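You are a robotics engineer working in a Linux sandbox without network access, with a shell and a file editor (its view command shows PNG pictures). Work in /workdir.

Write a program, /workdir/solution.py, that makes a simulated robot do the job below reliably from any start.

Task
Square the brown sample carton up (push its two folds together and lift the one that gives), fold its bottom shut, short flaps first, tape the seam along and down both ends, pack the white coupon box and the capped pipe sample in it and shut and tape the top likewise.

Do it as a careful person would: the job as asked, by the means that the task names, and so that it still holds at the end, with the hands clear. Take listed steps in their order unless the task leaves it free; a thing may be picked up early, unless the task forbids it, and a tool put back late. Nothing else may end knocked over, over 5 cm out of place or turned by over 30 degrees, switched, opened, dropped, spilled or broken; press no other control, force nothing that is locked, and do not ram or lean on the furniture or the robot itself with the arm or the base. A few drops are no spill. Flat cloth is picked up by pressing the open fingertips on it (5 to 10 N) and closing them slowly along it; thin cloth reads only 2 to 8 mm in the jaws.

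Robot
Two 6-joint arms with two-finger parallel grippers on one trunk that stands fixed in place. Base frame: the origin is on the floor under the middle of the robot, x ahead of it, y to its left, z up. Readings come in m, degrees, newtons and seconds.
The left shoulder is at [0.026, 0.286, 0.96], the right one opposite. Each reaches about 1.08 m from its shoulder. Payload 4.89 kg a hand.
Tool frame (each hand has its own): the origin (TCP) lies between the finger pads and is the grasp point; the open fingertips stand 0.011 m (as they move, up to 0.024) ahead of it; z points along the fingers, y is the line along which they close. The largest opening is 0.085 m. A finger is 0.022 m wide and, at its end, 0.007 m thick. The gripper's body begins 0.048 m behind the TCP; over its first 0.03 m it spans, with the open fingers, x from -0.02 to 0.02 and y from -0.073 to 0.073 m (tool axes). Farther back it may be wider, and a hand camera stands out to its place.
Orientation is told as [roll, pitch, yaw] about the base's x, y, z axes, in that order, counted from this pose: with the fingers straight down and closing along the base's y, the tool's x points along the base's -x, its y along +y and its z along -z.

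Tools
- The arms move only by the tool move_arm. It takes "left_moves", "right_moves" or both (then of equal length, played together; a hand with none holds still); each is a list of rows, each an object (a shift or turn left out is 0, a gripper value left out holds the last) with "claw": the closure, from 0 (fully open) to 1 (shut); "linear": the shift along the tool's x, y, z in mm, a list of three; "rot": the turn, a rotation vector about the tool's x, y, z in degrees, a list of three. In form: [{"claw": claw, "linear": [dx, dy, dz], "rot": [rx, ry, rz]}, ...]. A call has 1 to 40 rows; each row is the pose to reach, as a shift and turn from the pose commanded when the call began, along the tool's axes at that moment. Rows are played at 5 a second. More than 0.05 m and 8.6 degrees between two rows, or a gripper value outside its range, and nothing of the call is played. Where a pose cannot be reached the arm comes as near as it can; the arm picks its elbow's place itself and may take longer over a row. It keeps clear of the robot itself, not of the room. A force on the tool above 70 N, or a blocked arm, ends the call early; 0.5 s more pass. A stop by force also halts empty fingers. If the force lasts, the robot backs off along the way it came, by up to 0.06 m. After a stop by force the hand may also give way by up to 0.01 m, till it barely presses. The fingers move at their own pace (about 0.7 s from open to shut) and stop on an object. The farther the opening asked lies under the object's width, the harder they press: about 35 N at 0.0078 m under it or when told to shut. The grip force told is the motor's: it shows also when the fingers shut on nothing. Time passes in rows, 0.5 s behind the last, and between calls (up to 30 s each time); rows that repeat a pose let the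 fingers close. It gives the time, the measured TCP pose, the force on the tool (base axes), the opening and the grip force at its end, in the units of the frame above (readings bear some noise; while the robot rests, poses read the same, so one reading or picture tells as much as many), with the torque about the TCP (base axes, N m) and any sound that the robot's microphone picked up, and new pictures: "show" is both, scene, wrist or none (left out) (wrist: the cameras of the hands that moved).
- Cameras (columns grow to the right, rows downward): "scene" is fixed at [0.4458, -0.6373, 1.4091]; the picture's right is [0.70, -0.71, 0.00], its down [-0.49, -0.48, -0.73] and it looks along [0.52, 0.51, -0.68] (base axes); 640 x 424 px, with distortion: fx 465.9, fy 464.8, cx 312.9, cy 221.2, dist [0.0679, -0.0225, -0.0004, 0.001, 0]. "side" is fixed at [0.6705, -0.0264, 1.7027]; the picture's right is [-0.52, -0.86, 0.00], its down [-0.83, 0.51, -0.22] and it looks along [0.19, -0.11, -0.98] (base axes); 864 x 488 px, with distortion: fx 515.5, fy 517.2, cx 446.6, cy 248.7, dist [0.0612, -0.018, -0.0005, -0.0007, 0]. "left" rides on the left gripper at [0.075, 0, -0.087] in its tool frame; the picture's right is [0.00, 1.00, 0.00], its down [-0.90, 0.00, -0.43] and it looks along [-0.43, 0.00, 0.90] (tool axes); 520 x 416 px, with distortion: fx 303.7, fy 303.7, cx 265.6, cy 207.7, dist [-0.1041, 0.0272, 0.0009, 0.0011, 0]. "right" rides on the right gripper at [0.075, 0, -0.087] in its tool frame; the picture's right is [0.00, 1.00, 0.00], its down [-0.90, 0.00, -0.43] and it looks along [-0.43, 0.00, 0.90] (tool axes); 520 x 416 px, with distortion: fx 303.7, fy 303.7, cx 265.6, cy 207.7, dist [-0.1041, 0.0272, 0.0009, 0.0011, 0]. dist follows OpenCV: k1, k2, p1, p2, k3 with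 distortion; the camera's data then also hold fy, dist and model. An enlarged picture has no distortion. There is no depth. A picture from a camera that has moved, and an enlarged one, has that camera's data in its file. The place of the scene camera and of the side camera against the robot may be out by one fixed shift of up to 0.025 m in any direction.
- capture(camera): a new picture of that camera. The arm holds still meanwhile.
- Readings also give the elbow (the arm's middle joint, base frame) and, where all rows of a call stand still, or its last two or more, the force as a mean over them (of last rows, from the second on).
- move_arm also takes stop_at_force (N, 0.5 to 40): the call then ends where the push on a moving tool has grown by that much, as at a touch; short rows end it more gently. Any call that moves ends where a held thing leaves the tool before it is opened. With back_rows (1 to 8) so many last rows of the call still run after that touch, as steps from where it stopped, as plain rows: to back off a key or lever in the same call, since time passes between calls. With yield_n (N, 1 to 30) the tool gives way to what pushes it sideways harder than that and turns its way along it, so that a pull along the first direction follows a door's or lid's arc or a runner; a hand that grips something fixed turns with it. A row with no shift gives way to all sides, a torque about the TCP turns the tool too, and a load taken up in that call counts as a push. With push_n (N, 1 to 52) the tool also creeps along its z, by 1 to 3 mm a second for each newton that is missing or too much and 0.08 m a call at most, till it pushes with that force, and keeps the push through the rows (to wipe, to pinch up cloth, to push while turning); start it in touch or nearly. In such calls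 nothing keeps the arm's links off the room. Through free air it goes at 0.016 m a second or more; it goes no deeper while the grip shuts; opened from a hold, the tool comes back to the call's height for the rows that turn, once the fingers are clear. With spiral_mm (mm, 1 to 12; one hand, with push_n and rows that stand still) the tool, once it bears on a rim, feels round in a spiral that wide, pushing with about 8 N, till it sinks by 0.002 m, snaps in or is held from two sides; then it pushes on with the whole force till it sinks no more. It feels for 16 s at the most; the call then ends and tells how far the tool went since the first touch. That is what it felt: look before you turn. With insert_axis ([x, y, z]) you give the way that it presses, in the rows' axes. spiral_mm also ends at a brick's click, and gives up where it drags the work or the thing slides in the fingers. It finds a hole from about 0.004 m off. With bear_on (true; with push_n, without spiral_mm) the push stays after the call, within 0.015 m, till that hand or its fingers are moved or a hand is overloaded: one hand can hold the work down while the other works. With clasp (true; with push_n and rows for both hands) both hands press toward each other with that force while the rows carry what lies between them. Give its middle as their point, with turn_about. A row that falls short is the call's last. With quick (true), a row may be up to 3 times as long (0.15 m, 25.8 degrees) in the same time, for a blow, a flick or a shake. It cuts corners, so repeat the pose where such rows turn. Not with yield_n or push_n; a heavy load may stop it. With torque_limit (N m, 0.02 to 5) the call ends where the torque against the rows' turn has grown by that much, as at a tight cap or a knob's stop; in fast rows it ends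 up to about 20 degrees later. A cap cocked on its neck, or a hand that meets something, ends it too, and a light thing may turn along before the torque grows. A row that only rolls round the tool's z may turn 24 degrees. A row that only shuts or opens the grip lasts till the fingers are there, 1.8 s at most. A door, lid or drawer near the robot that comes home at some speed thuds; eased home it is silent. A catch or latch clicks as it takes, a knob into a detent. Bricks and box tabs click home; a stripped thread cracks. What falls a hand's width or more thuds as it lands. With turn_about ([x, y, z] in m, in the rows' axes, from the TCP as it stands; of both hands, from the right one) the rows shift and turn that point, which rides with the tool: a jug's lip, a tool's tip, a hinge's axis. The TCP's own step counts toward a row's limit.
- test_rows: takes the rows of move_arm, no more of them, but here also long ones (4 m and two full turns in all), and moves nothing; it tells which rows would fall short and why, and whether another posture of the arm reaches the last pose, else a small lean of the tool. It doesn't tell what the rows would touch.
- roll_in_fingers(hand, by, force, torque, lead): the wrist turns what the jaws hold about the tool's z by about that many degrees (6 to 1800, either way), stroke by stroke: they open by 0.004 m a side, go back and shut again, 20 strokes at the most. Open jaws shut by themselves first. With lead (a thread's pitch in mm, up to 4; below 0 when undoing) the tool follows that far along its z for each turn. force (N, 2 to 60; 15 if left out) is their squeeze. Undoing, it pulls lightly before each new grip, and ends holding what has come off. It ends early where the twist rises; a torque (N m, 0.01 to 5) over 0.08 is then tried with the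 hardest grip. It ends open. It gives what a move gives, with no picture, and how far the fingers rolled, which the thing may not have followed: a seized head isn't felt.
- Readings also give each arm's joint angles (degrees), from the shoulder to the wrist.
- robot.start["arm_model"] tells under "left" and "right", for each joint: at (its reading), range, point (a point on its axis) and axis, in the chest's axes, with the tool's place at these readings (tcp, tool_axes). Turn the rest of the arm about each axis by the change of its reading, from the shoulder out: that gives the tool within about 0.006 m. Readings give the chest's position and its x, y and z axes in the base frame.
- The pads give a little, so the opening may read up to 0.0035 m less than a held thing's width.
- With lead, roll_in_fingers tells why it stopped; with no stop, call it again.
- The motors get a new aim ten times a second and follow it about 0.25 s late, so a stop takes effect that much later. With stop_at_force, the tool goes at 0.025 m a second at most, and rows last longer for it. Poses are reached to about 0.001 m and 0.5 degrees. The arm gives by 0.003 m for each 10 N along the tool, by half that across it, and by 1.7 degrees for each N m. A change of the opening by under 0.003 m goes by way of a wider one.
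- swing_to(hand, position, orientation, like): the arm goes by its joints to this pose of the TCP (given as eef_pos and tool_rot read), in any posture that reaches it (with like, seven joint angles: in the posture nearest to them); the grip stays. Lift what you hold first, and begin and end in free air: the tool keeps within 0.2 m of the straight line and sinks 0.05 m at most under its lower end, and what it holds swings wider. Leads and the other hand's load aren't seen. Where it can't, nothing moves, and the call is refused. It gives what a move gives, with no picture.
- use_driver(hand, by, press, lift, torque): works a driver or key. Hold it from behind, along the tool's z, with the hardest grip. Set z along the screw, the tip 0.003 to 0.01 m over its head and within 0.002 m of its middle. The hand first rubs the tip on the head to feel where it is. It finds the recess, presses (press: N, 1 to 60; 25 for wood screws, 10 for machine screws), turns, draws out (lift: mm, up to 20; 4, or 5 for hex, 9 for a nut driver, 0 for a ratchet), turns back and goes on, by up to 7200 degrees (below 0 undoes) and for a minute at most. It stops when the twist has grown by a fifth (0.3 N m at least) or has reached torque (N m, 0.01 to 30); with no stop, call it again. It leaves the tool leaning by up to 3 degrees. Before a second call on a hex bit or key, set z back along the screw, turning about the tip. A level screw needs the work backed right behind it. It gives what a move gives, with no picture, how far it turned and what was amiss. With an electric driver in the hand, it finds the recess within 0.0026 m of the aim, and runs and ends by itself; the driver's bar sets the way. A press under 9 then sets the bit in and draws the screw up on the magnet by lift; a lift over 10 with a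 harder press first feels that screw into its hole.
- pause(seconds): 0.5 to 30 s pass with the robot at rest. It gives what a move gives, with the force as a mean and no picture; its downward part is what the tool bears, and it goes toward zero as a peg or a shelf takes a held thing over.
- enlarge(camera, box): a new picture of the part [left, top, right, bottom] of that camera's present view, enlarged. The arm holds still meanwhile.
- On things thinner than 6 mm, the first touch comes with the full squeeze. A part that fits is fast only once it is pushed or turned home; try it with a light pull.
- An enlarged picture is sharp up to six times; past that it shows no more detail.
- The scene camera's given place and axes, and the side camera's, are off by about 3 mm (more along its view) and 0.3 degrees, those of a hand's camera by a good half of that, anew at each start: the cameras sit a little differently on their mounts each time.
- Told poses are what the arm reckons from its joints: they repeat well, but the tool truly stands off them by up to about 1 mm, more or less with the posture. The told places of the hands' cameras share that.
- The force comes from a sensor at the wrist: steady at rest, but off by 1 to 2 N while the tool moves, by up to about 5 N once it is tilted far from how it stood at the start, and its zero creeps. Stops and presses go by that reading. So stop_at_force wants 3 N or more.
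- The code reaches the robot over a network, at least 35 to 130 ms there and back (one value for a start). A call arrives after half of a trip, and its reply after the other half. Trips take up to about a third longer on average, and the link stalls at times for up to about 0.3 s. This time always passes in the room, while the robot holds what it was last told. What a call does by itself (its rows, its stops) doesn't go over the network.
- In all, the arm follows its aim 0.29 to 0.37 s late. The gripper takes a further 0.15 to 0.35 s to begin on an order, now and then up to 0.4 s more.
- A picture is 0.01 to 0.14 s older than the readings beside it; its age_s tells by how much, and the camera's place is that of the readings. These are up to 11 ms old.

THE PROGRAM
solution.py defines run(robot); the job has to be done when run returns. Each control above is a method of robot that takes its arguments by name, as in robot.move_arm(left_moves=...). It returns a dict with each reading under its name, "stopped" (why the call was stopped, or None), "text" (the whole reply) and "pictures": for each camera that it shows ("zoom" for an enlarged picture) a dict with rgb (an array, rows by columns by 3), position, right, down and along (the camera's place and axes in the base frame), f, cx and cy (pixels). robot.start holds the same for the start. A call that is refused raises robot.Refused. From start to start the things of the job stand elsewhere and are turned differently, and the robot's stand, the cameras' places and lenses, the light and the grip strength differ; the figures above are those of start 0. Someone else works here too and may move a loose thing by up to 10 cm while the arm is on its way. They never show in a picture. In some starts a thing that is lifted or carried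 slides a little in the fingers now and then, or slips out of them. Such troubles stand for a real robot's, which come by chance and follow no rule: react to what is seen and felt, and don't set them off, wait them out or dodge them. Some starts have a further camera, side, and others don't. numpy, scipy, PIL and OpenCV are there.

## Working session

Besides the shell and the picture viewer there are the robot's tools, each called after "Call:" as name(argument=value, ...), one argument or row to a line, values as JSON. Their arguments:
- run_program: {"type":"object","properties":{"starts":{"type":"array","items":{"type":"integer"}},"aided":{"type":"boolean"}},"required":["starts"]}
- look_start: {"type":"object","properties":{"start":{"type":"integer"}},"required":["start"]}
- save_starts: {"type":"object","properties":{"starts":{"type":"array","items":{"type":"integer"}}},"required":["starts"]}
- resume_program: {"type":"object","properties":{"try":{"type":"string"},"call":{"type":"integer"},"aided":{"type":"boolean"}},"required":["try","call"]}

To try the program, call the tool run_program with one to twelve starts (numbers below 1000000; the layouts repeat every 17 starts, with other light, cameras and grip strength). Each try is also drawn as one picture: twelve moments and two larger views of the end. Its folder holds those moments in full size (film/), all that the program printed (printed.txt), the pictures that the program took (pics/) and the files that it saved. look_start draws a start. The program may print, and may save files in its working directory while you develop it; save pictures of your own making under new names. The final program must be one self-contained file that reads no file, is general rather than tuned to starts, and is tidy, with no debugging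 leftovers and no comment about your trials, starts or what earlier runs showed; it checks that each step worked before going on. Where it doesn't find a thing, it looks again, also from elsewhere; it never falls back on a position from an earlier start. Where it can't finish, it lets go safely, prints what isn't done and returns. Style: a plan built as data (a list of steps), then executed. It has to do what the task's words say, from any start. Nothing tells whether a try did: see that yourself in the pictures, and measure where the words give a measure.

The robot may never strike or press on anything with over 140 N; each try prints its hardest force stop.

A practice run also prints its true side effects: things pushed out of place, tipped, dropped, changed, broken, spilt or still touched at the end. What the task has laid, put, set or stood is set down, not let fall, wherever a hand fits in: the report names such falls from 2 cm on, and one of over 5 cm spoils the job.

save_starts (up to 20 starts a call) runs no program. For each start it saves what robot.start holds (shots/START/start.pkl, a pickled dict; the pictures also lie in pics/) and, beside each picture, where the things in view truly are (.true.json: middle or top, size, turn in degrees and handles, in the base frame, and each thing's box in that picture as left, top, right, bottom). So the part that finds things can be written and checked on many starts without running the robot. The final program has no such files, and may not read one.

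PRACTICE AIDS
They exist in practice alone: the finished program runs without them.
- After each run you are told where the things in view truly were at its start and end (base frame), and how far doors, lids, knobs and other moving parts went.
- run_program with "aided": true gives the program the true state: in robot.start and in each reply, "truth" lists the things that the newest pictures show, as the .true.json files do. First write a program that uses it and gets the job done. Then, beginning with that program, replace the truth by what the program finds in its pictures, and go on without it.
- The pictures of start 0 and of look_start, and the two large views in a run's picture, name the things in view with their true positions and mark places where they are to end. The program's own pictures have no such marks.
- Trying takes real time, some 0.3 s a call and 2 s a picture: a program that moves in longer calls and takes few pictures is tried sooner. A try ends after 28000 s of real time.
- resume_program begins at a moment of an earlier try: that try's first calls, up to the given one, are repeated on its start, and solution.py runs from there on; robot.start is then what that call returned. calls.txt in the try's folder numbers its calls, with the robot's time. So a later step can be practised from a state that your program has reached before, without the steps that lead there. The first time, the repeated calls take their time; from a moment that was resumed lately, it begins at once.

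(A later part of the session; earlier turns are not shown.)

```bash
cd /workdir && ls -la && ls src exp old && wc -l src/* exp/* && cat mk.sh
```

```text
total 168
drwxr-xr-x 11 agent agent  4096 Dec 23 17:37 .
drwxr-xr-x 22 root  root   4096 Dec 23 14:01 ..
drwxr-xr-x  2 agent agent  4096 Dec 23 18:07 __pycache__
drwxr-xr-x  2 agent agent  4096 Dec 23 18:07 exp
-rw-r--r--  1 agent agent  1272 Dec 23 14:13 geo.py
-rw-r--r--  1 agent agent  1592 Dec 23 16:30 kin.py
-rwxr-xr-x  1 agent agent   222 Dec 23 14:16 last.sh
-rw-r--r--  1 agent agent   885 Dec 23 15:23 lay.py
-rwxr-xr-x  1 agent agent   218 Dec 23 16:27 lg.sh
-rw-r--r--  1 agent agent   535 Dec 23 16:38 lk.py
-rwxr-xr-x  1 agent agent   157 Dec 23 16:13 mk.sh
-rw-r--r--  1 agent agent  2260 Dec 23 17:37 mock.py
-rw-r--r--  1 agent agent   656 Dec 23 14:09 mont.py
-rw-r--r--  1 agent agent   990 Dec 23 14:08 montage0.py
drwxr-xr-x  4 agent agent  4096 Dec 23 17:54 old
drwxr-xr-x  2 agent agent  4096 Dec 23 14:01 pics
-rwxr-xr-x  1 agent agent   323 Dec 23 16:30 res.sh
drwxr-xr-x 53 agent agent  4096 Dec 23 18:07 runs
drwxr-xr-x 19 agent agent  4096 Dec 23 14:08 shots
-rw-r--r--  1 agent agent 55849 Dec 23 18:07 solution.py
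drwxr-xr-x  2 agent agent  4096 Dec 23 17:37 src
-rwxr-xr-x  1 agent agent   338 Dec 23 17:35 st.sh
drwxr-xr-x  3 agent agent  4096 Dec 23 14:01 start0
-rw-r--r--  1 agent agent   247 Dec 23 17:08 sub.py
-rw-r--r--  1 agent agent  1047 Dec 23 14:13 top.py
drwxr-xr-x  2 agent agent  4096 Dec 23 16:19 v
-rw-r--r--  1 agent agent  1296 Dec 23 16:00 vt.py
exp:
aided.py
c.py
close.py
debug.py
e1.py
e10.py
e11.py
e12.py
e13.py
e14.py
e15.py
e2.py
e3.py
e4.py
e5.py
e6.py
e7.py
e8.py
e9.py
resume.py
stubs.py

old:
core_exp.py
src_ctx4a
src_ctx4b

src:
core.py
dbg.py
eyes.py
job.py
things.py
vision.py
  224 src/core.py
   48 src/dbg.py
   72 src/eyes.py
  710 src/job.py
  119 src/things.py
  230 src/vision.py
   50 exp/aided.py
   13 exp/c.py
    6 exp/close.py
   57 exp/debug.py
   35 exp/e1.py
   35 exp/e10.py
   33 exp/e11.py
   25 exp/e12.py
   35 exp/e13.py
   54 exp/e14.py
   12 exp/e15.py
   10 exp/e2.py
   24 exp/e3.py
   19 exp/e4.py
   42 exp/e5.py
   33 exp/e6.py
   27 exp/e7.py
   21 exp/e8.py
   12 exp/e9.py
    1 exp/resume.py
   13 exp/stubs.py
 1960 total
#!/bin/bash
cd /workdir; cat src/core.py src/things.py src/vision.py src/eyes.py src/job.py src/dbg.py "$@" > solution.py; python3 -m py_compile solution.py
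```

```bash
cd /workdir && cat src/core.py
```

```text
"""Squares up a flat carton, shuts and tapes its bottom, packs two samples, shuts and tapes its top."""
from dataclasses import dataclass, replace
import itertools
import re

import cv2
import numpy as np
from scipy.optimize import least_squares
from scipy.spatial.transform import Rotation

LEFT, RIGHT = "left", "right"
HANDS = (LEFT, RIGHT)
SIDE = {LEFT: 1, RIGHT: -1}
X, Y, Z = np.eye(3)
FINGERS_DOWN = np.diag([-1.0, 1.0, -1.0])
FINGER_HALF_WIDTH = 0.011
JAW_SPAN = 0.085
TABLE = 0.74


class Failed(Exception):
    """A step did not work."""


# ---------------------------------------------------------------- poses

def unit(v):
    v = np.asarray(v, float)
    return v / np.linalg.norm(v)


def sin(degrees):
    return np.sin(np.radians(degrees))


def cos(degrees):
    return np.cos(np.radians(degrees))


def wrap(degrees, period=360.0):
    return (degrees + period / 2) % period - period / 2


def rot(axis, degrees):
    return Rotation.from_rotvec(unit(axis) * np.radians(degrees)).as_matrix()


def pose(position=(0, 0, 0), axes=np.eye(3)):
    T = np.eye(4)
    T[:3, :3], T[:3, 3] = axes, position
    return T


def on_table(place):
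    """The frame on the table top of a place given as (x, y, yaw)."""
    return pose((place[0], place[1], TABLE), rot(Z, place[2]))


def inverse(T):
    return pose(-T[:3, :3].T @ T[:3, 3], T[:3, :3].T)


def apply(T, points):
    return np.asarray(points, float) @ T[:3, :3].T + T[:3, 3]


def raised(T, height):
    return pose(Z * height) @ T


def turn_between(A, B):
    return np.degrees(Rotation.from_matrix(A[:3, :3].T @ B[:3, :3]).as_rotvec())


def blend(A, B, t):
    turn = Rotation.from_rotvec(np.radians(turn_between(A, B)) * t).as_matrix()
    return pose(A[:3, 3] + t * (B[:3, 3] - A[:3, 3]), A[:3, :3] @ turn)


def apart(a, b):
    """The distance between two places on the table."""
    return float(np.hypot(a[0] - b[0], a[1] - b[1]))


def pitched(degrees):
    """Tool axes with the fingers tipped forward from straight down."""
    return rot(Y, -degrees) @ FINGERS_DOWN


def leaning(hand, degrees):
    """Tool axes with the wrist and its camera leaning out to the hand's own side."""
    return rot(Z, -90 * SIDE[hand]) @ pitched(degrees)


def claw_for(opening):
    return 1 - opening / JAW_SPAN


def fingertip_reach(claw):
    return np.interp(claw, [0, 0.2, 0.4, 0.7, 1], [0.011, 0.0165, 0.0205, 0.0235, 0.024])


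def fingertips_at(point, axes, claw, edge=0):
    """The tool pose that brings the fingertips' middle, or an edge (1: on the camera's side), to a point."""
    return pose(np.asarray(point, float) - axes @ [edge * FINGER_HALF_WIDTH, 0, fingertip_reach(claw)], axes)


# ---------------------------------------------------------------- arms

class Arms:
    """Moves the hands through poses given in the base frame."""

    def __init__(self, robot):
        self.robot = robot
        self.reading = robot.start
        self.feet = {hand: robot.start["arm_model"][hand]["point"][0] for hand in HANDS}
        self.told = {}
        self.holding = {}
        self.sounds = []
        self.resync(HANDS)

    def measured(self, hand):
        turn = Rotation.from_euler("xyz", self.reading[hand + "_tool_rot"], degrees=True)
        return pose(self.reading[hand + "_eef_pos"], turn.as_matrix() @ FINGERS_DOWN)

    def force(self, hand):
        return np.array(self.reading[hand + "_wrist_force"], float)

    def opening(self, hand):
        return self.reading[hand + "_opening"]

    def resync(self, hands):
        self.told.update({hand: self.measured(hand) for hand in hands})

    def move(self, ways, speed=0.2, spin=40.0, claw=None, hold=0, **options):
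        """Takes each hand through its pose or list of poses; returns why they stopped short, if they did."""
        rows = self._rows(ways, speed, spin)
        rows += [rows[-1]] * hold
        while rows:
            part = list(itertools.takewhile(self._within_half_turn, rows[:40]))
            moves = {hand + "_moves": [self._step(hand, row[hand], claw) for row in part] for hand in ways}
            self.reading = self.robot.move_arm(**moves, **options)
            self.told.update(part[-1])
            text, stop = self.reading["text"], self.reading["stopped"]
            self.sounds += re.findall(r"\w+", " ".join(re.findall(r"heard: (.*)", text)))
            if stop:
                self.resync(HANDS)
                if "left the tool" not in stop or any(hand in self.holding for hand in ways):
                    return stop
                left_at = re.search(r"row (\d+)", text)
                rest = rows[int(left_at[1]) - 1 if left_at else 0:] or rows[-1:]
                rows = self._rows({hand: [row[hand] for row in rest] for hand in ways}, speed, spin)
                continue
            short = [hand for hand in ways if hand + " hand out of reach" in text]
            if short:
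                self.resync(short)
                return "the pose is out of reach"
            rows = rows[len(part):]
        return None

    def go(self, ways, **options):
        stop = self.move(ways, **options)
        if stop:
            raise Failed("a move ended early: " + stop)

    def set_claw(self, hands, claw):
        self.holding = {hand: thing for hand, thing in self.holding.items() if hand not in hands}
        self.move({hand: self.told[hand] for hand in hands}, claw=claw, hold=3)

    def grip(self, hands, thing, width):
        """Shuts the fingers on a thing of that width."""
        self.set_claw(hands, 1.0)
        self.holding.update(dict.fromkeys(hands, thing))
        self.check_grip(hands, width)

    def check_grip(self, hands, width):
        for hand in hands:
            if not max(0.0015, width - 0.005) < self.opening(hand) < width + 0.005:
                raise Failed(f"the {hand} fingers stand {self.opening(hand):.4f} m apart, not {width:.4f} m")

    def load(self, hand):
        """What a hand has gripped and not lost."""
        return self.holding.get(hand) if self.opening(hand) > 0.0015 else None

    def press_down(self, hand, at_height, force):
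        """Lowers the fingers, from just over a surface, until they bear on it with that force."""
        free, height = self.force(hand)[2], -0.007
        for _ in range(5):
            self.go({hand: at_height(height)}, speed=0.04, hold=2)
            missing = force - (self.force(hand)[2] - free)
            if abs(missing) < 3:
                return
            height -= np.clip(missing * 0.0006, -0.006, 0.006)
        raise Failed(f"the {hand} fingers find nothing firm to press on")

    def reaches(self, hand, poses):
        try:
            reply = self.robot.test_rows(**{hand + "_moves": [self._step(hand, T, None) for T in poses]})
        except self.robot.Refused:
            return False
        return "fall short" not in reply["text"]

    def _rows(self, ways, speed, spin):
        ways = {hand: [self.told[hand], *np.reshape(way, (-1, 4, 4))] for hand, way in ways.items()}
        rows = []
        for k in range(max(map(len, ways.values())) - 1):
            legs = {hand: (way[min(k, len(way) - 1)], way[min(k + 1, len(way) - 1)]) for hand, way in ways.items()}
            seconds = max(max(np.linalg.norm(B[:3, 3] - A[:3, 3]) / speed, np.linalg.norm(turn_between(A, B)) / spin)
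                          for A, B in legs.values())
            count = max(1, int(np.ceil(5 * seconds - 1e-6)))
            rows += [{hand: blend(A, B, (i + 1) / count) for hand, (A, B) in legs.items()} for i in range(count)]
        return rows

    def _within_half_turn(self, row):
        return all(np.linalg.norm(turn_between(self.told[hand], T)) < 165 for hand, T in row.items())

    def _step(self, hand, T, claw):
        step = {"linear": ((inverse(self.told[hand]) @ T)[:3, 3] * 1000).tolist(),
                "rot": turn_between(self.told[hand], T).tolist()}
        if claw is not None:
            step["claw"] = float(claw)
        return step
```

```bash
cd /workdir && cat src/things.py src/vision.py
```

```text
# ---------------------------------------------------------------- the things of the job

CARD = 0.0036
HALF_LENGTH, HALF_WIDTH = 0.11, 0.075
SHORT_HINGE, LONG_HINGE, FLAP = 0.047, 0.0505, 0.075
BOTTOM, TOP = "bottom", "top"
OPEN, HALF_SHUT, SHUT = 0.0, 50.0, 90.0
FLAT, SQUARE = 2.0, 90.0
TAPE_WIDTH, TAPE_LEG = 0.048, 0.05
LYING = np.column_stack([Y, Z, X])


@dataclass(frozen=True, eq=False)
class Carton:
    """The carton's shape. Its own x runs along the seams, its z from the bottom to the top.

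    attitude: its own axes in the frame of its place on the table
    corner: the angle between two walls at the folds
    bottom, top: how far the short and the long flaps of that end are folded in
    """
    attitude: np.ndarray
    corner: float = FLAT
    bottom: tuple = (OPEN, OPEN)
    top: tuple = (OPEN, OPEN)
    name = "carton"

    def panels(self):
        """The corners of each wall and of its bottom and top flap, around the carton's middle."""
        slant = HALF_WIDTH * np.array([-cos(self.corner), sin(self.corner), 0])
        posts = [i * HALF_LENGTH * X + j * slant for i, j in ((-1, -1), (1, -1), (1, 1), (-1, 1))]
        panels = []
        for k in range(4):
            is_long = k % 2 == 0
            along = unit(posts[(k + 1) % 4] - posts[k])
            out = np.cross(along, Z)
            a, b = posts[k] + out * CARD / 2, posts[(k + 1) % 4] + out * CARD / 2
            hinge = Z * (LONG_HINGE if is_long else SHORT_HINGE)
            slot = along * (0.002 if is_long else 0.004)
            panels.append([a - hinge, b - hinge, b + hinge, a + hinge])
            for sign, folds in ((-1, self.bottom), (1, self.top)):
                flap = FLAP * (sign * Z * cos(folds[is_long]) - out * sin(folds[is_long]))
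                c, d = a + slot + sign * hinge, b - slot + sign * hinge
                panels.append([c, d, d + flap, c + flap])
        return np.array(panels) @ self.attitude.T

    def middle_height(self):
        return max(CARD / 2 * abs(unit(np.cross(b - a, d - a))[2]) - min(a[2], b[2], c[2], d[2])
                   for a, b, c, d in self.panels())

    def turned(self, axis, degrees):
        return replace(self, attitude=rot(axis, degrees) @ self.attitude)

    def folded(self, end, short, long):
        return replace(self, **{end: (short, long)})


def ring(centre, radius, height, count=16):
    return np.array([[centre[0], centre[1], height] + radius * rot(Z, 360 * k / count) @ X for k in range(count)])


def grid(xs, ys, *heights):
    return np.array(list(itertools.product(xs, ys, heights)))


class Thing:
    """A loose thing: points all over its outside, and the attitudes in which it can lie, the usual one first."""

    def __init__(self, name, hull, attitudes):
        self.name, self.hull = name, np.vstack(hull)
        self.rests = [self.resting(attitude) for attitude in attitudes]

    def resting(self, attitude):
        """Its own frame over a place on the table when it touches the table in that attitude."""
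        return pose(-Z * (self.hull @ attitude[2]).min(), attitude)


class Gun(Thing):
    """The tape gun: x runs from the handle to the nose, y to the blade's side, z up from its side plate."""
    FLAT, ON_ROLL, FACE_DOWN, ON_ROLLER = range(4)
    height = 0.029
    handle, handle_half_size, handle_rounding = np.array([0.003, 0, 0.032]), np.array([0.065, 0.011, 0.017]), 0.007
    roll, roll_radius = np.array([0.129, 0.0265, 0.0]), 0.054
    roller, roller_radius = np.array([0.2355, -0.0325, 0.0]), 0.012
    plate = np.array([[55, -15, 0], [55, 41, 0], [160, 42, 0], [241, -29, 0], [235, -39, 0], [190, -27, 0]]) / 1000
    middle = np.array([0.094, 0.018, 0.029])
    grasp = pose([0.035, 0, 0.03], pitched(35))

    def __init__(self):
        rims = [ring(centre, radius, self.height + z, 36) for z in (-0.025, 0.025)
                for centre, radius in ((self.roll, self.roll_radius), (self.roller, self.roller_radius))]
        super().__init__("tape gun", [grid([-0.06], (-0.011, 0.011), 0.017, 0.047), self.plate, *rims],
                         [np.eye(3), rot(Y, -21) @ rot(X, -90), rot(Y, -3) @ rot(X, 180), rot(Y, -6.5) @ rot(X, 90)])


GUN = Gun()
BOX = Thing("coupon box", [grid(np.linspace(-0.045, 0.045, 9), (-0.025, 0, 0.025), -0.016, 0.016)],
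            [np.eye(3), rot(X, 90)])
PIPE = Thing("pipe sample", [ring((0, 0), 0.0255, z, 24) for z in (-0.022, 0, 0.022)], [np.eye(3), rot(X, 90)])
SAMPLES = (BOX, PIPE)


@dataclass(frozen=True, eq=False)
class Lie:
    """Where a loose thing lies, and in which of its rests."""
    thing: Thing
    rest: int
    place: np.ndarray

    def frame(self):
        return on_table(self.place) @ self.thing.rests[self.rest]

    def size(self):
        return np.ptp(apply(self.thing.rests[self.rest], self.thing.hull), axis=0)

    def outline(self):
        return apply(self.frame(), self.thing.hull)[:, :2]

    def is_round(self):
        return self.thing is PIPE and self.rest == 0
# ---------------------------------------------------------------- seeing

SLOPES = 12
RED, ORANGE, PALE, BLUE = range(SLOPES, SLOPES + 4)


def ramp(values, low, high):
    return np.clip((values - low) / (high - low), 0, 1)


def evidence(rgb):
    """Maps of a picture, from 0 to 1: the edges of each slope, then each colour."""
    level = np.log(cv2.GaussianBlur(rgb.astype(np.float32), (0, 0), 0.7) + 15)
    r, g, b = level.transpose(2, 0, 1)
    tones = np.dstack([(r + g + b) / 3, 2 * (r - g), 1.2 * (g - b)])
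    du, dv = (cv2.Sobel(tones, cv2.CV_32F, i, 1 - i, scale=1 / 8) for i in (1, 0))
    v, u = np.mgrid[-6:7, -6:7]
    maps = []
    for angle in np.arange(SLOPES) * 180 / SLOPES:
        c, s = float(cos(angle)), float(sin(angle))
        streak = np.exp(-(u * c + v * s) ** 2 / 16 - (v * c - u * s) ** 2 / 0.5)
        across, along = (np.linalg.norm(cv2.filter2D(d, -1, streak / streak.sum()), axis=2)
                         for d in (dv * c - du * s, du * c + dv * s))
        strength = np.maximum(across - 1.5 * along, 0)
        maps.append(strength / (strength + 0.025))
    red = ramp(r - g, 0.6, 0.8) * ramp(g - b, 0.45, 0.25)
    maps += [red, ramp(g - b, 0.55, 0.7), ramp(r - b, 0.35, 0.2) * ramp(b, 3.9, 4.2), ramp(b - r, 0.25, 0.5)]
    return np.array(maps, np.float32)


class View:
    """A picture of a hand's camera, with that hand's own fingers blanked out."""

    def __init__(self, picture, tool, opening):
        self.picture = picture
        self.camera = pose(picture["position"], np.column_stack([picture[k] for k in ("right", "down", "along")]))
        self.maps = evidence(picture["rgb"])
        self.clear = np.pad(np.ones(np.subtract(self.maps.shape[1:], 4), np.uint8), 2)
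        self.spread = {}
        tip, inner = fingertip_reach(claw_for(opening)), opening / 2
        for side, part in itertools.product((-1, 1), (
                ((-0.012, 0.012), (inner - 0.002, inner + 0.015), (tip - 0.04, tip + 0.001)),
                ((-0.021, 0.021), (inner - 0.004, 0.075), (-0.058, tip - 0.037)))):
            corners = np.array(list(itertools.product(*part))) * [1, side, 1]
            outline = np.column_stack(self.pixels(*apply(inverse(self.camera) @ tool, corners).T))
            cv2.fillConvexPoly(self.clear, cv2.convexHull(outline.astype(np.int32)), 0)

    def pixels(self, x, y, z):
        """Columns and rows of points given in the camera's frame."""
        p = self.picture
        k1, k2, p1, p2, k3 = map(float, p.get("dist", np.zeros(5)))
        z = np.maximum(z, 0.005)
        x, y = np.clip(x / z, -2, 2), np.clip(y / z, -2, 2)
        r2 = x * x + y * y
        scale = 1 + r2 * (k1 + r2 * (k2 + r2 * k3)) + 2 * (p1 * y + p2 * x)
        return p["f"] * (x * scale + p2 * r2) + p["cx"], p.get("fy", p["f"]) * (y * scale + p1 * r2) + p["cy"]

    def red_outline(self, last_row):
        """Rays, in the camera's frame, along the edge of the largest red patch."""
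        p = self.picture
        r, g, b = np.log(cv2.GaussianBlur(p["rgb"].astype(np.float32), (0, 0), 1) + 15).transpose(2, 0, 1)
        red = cv2.morphologyEx(((r - g > 0.45) & (g - b < 0.45)).astype(np.uint8), cv2.MORPH_OPEN, np.ones((7, 7)))
        patches = cv2.findContours(red, cv2.RETR_EXTERNAL, cv2.CHAIN_APPROX_NONE)[0]
        edge = max(patches, key=cv2.contourArea, default=np.zeros((0, 1, 2)))[::4].astype(float)
        edge = edge[(edge[:, 0, 1] > 2) & (edge[:, 0, 1] < last_row)]
        if len(edge) < 40:
            raise Failed("the gun's handle does not show in the hand")
        lens = np.array([[p["f"], 0, p["cx"]], [0, p.get("fy", p["f"]), p["cy"]], [0, 0, 1]])
        flat = cv2.undistortPoints(edge, lens, np.array(p.get("dist", np.zeros(5)), float))[:, 0]
        return np.column_stack([flat, np.ones(len(flat))])

    def tolerant_maps(self, slack):
        """The maps with each edge widened by so many pixels and set against its surroundings."""
        slack = int(round(slack))
        if slack not in self.spread:
            disc = cv2.getStructuringElement(cv2.MORPH_ELLIPSE, (2 * slack + 1,) * 2)
            maps = self.maps * self.clear
            for k in range(SLOPES):
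                wide = cv2.dilate(maps[k], disc)
                maps[k] = wide - cv2.blur(wide, (31 + 6 * slack,) * 2)
            self.spread[slack] = maps * self.clear
        return self.spread[slack]

    def match(self, model, frames, slack):
        """How well the model shows in each of the frames, which share their axes, give or take slack metres."""
        seen = inverse(self.camera) @ frames
        middle = pose(seen[:, :3, 3].mean(axis=0), seen[0, :3, :3])
        shown = model.visible_from(inverse(middle)[:3, 3])
        points, layers = model.points[shown], model.layers[shown]
        du, dv = np.subtract(self.pixels(*apply(middle, points + 0.001 * model.tangents[shown]).T),
                             self.pixels(*apply(middle, points).T))
        layers = np.where(layers < SLOPES, np.rint(np.arctan2(dv, du) / np.pi * SLOPES).astype(int) % SLOPES, layers)
        offsets, origins = (points @ middle[:3, :3].T).astype(np.float32), seen[:, :3, 3].astype(np.float32)
        u, v = self.pixels(*(origins[:, k, None] + offsets[:, k] for k in range(3)))
        maps = self.tolerant_maps(slack * self.picture["f"] / np.linalg.norm(apply(middle, points.mean(axis=0))))
        u = np.clip(u + 0.5, 0, maps.shape[2] - 1).astype(np.int32)
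        v = np.clip(v + 0.5, 0, maps.shape[1] - 1).astype(np.int32)
        weights = model.weights[shown]
        return maps[layers, v, u] @ weights / weights[weights > 0].sum()


class Model:
    """What a thing looks like: points on its edges, points of known colour and the panels that hide them."""

    def __init__(self, panels, edges, spacing, patches=()):
        self.panels = np.array(panels, float)
        marks = []
        for a, b in np.array(edges, float):
            count = max(1, round(np.linalg.norm(b - a) / spacing))
            marks += [(a + (b - a) * (k + 0.5) / count, unit(b - a), 0, 1.0) for k in range(count)]
        edge_count = len(marks)
        for colour, share, points in patches:
            marks += [(point, np.zeros(3), colour, share * edge_count / len(points)) for point in points]
        self.points, self.tangents, self.layers, self.weights = map(np.array, zip(*marks))
        self.radius = np.linalg.norm(self.points[:, :2], axis=1).max()

    def visible_from(self, eye):
        corner = self.panels[:, 0]
        a, b = self.panels[:, 1] - corner, self.panels[:, 3] - corner
        normal = np.cross(a, b)
        normal /= np.linalg.norm(normal, axis=1, keepdims=True)
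        point_side = np.einsum("npk,pk->np", self.points[:, None] - corner, normal)
        eye_side = np.einsum("pk,pk->p", eye - corner, normal)
        behind = point_side * np.sign(eye_side) < -0.0025
        share = point_side / np.where(behind, point_side - eye_side, 1)
        hit = self.points[:, None] + share[..., None] * (eye - self.points)[:, None] - corner
        s, t = (np.einsum("npk,pk->np", hit, e) / (e * e).sum(axis=1) for e in (a, b))
        return ~(behind & (abs(s - 0.5) < 0.51) & (abs(t - 0.5) < 0.51)).any(axis=1)


def loop(points):
    return list(zip(points, np.roll(points, -1, axis=0)))


def rectangle(low, high, height):
    return grid((low[0], high[0]), (low[1], high[1]), height)[[0, 1, 3, 2]]


def prism(top, depth):
    """The panels and edges of an upright body with that top."""
    foot = top - depth * Z
    panels = [[a, b, b - depth * Z, a - depth * Z] for a, b in loop(top)]
    panels += [rectangle(face.min(axis=0), face.max(axis=0), face[0, 2]) for face in (top, foot)]
    return panels, loop(top) + loop(foot) + (list(zip(top, foot)) if len(top) == 4 else [])


def tape_track(end, y):
    """The corners of a line along the tape of one end, in the carton's own frame."""
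    x, z = HALF_LENGTH + CARD, LONG_HINGE + CARD / 2
    return np.array([[-x, y, z - TAPE_LEG], [-x, y, z], [x, y, z], [x, y, z - TAPE_LEG]]) * [1, 1, 1 if end == TOP else -1]


def carton_model(carton):
    frame = pose(carton.middle_height() * Z, carton.attitude)
    panels = carton.panels() + carton.middle_height() * Z
    edges = []
    for k, (wall, *flaps) in enumerate(panels.reshape(4, 3, 4, 3)):
        edges.append((wall[[1, 2]] + panels[(3 * k + 3) % 12][[0, 3]]) / 2)
        for flap, folds in zip(flaps, (carton.bottom, carton.top)):
            edges += loop(flap)[0 if folds[k % 2 == 0] else 1:1 if folds == (SHUT, SHUT) else 4]
    for end in (BOTTOM, TOP):
        if getattr(carton, end) == (SHUT, SHUT):
            for side in (-1, 1):
                edges += loop(apply(frame, tape_track(end, side * TAPE_WIDTH / 2)))[:3]
    return Model(panels, edges, 0.01)


def box_model(rest):
    *half, height = Lie(BOX, rest, None).size() * [0.5, 0.5, 1]
    along, across = np.linspace(-0.036, 0.036, 7), half[1] * np.array([-1, 1])
    around = np.vstack([grid(along, across + [-0.025, 0.025], height / 2),
                        grid((-0.07, 0.07), np.linspace(*across, 4), height / 2)])
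    return Model(*prism(rectangle(np.negative(half), half, height), height), 0.005,
                 [(PALE, 0.2, grid(along, np.linspace(*0.72 * across, 3), height)), (PALE, -0.2, around),
                  (BLUE, 0.1, grid(along, 0.64 * across, height))])


def pipe_model(rest):
    radius, _, half_height = PIPE.hull.max(axis=0)
    frame = PIPE.rests[rest]
    caps = [ring((0, 0), r * radius, z * half_height) for r in (0.4, 0.88) for z in (-1, 1)]
    caps += [ring((0, 0), radius, z * half_height) for z in (-0.85, 0.85)]
    panels, edges = prism(ring((0, 0), radius, half_height, 24), 2 * half_height)
    return Model(apply(frame, panels), apply(frame, edges), 0.004,
                 [(RED, 0.7, apply(frame, np.vstack(caps))), (RED, -0.6, ring((0, 0), 1.9 * radius, half_height)),
                  (ORANGE, -0.6, ring((0, 0), 1.9 * radius, 2 * half_height))])


def gun_model(rest):
    frame = GUN.rests[rest]
    faces = GUN.height + np.array([-0.025, 0.025])
    parts = [prism(rectangle((-0.06, -0.01), (0.064, 0.01), 0.046), 0.028),
             prism(ring(GUN.roll, GUN.roll_radius, faces[1], 24), 0.05),
             prism(ring(GUN.roller, GUN.roller_radius, faces[1], 12), 0.05),
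             ([rectangle((0.055, -0.02), (0.18, 0.041), 0.003)], loop(GUN.plate) + loop(ring(GUN.roll, 0.037, faces[1], 24)))]
    panels, edges = (apply(frame, sum(lists, [])) for lists in zip(*parts))
    along = np.linspace(-0.05, 0.05, 9)
    handle = np.vstack([grid(along, (-0.005, 0.005), 0.018, 0.046), grid(along, (-0.01, 0.01), 0.024, 0.04)])
    patches = [(RED, 0.3, handle), (RED, 0.12, ring(GUN.roll, 0.028, faces[1])),
               (ORANGE, 0.12, np.vstack([ring(GUN.roll, 0.046, z) for z in faces])),
               (ORANGE, 0.12, np.vstack([ring(GUN.roll, GUN.roll_radius, z) for z in (0.014, 0.044)])),
               (PALE, 0.08, grid(np.linspace(0.07, 0.17, 5), (-0.005, 0.025), 0.0))]
    return Model(panels, edges, 0.007, [(colour, share, apply(frame, points)) for colour, share, points in patches])


def scan(views, model, floor, middle, reach, step):
    """Scores the places on a grid around the middle; gives the best (score, place) for each turn."""
    steps = (step, step, np.degrees(1.3 * step / model.radius))
    xs, ys, turns = (m + s * np.arange(-np.ceil(r / s), np.ceil(r / s) + 1) for m, r, s in zip(middle, reach, steps))
    spots = grid(xs, ys, floor)
    found = []
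    for turn in turns:
        frames = np.tile(pose(axes=rot(Z, turn)), (len(spots), 1, 1))
        frames[:, :3, 3] = spots
        scores = np.mean([view.match(model, frames, 0.6 * step) for view in views], axis=0)
        found.append((scores.max(), np.array([*spots[scores.argmax(), :2], turn])))
    return sorted(found, key=lambda pair: -pair[0])


def locate(views, model, middle, reach, floor=TABLE):
    """The best (score, place) of a model, searched from coarse to fine within reach of the middle."""
    turning = 1 if reach[2] else 0
    found = scan(views, model, floor, middle, reach, 0.009)
    for keep, span, step in ((4, 0.009, 0.003), (2, 0.003, 0.001)):
        near = (span, span, turning * np.degrees(1.3 * span / model.radius))
        found = sorted((scan(views, model, floor, place, near, step)[0] for _, place in found[:keep]),
                       key=lambda pair: -pair[0])
    return found[0]
```

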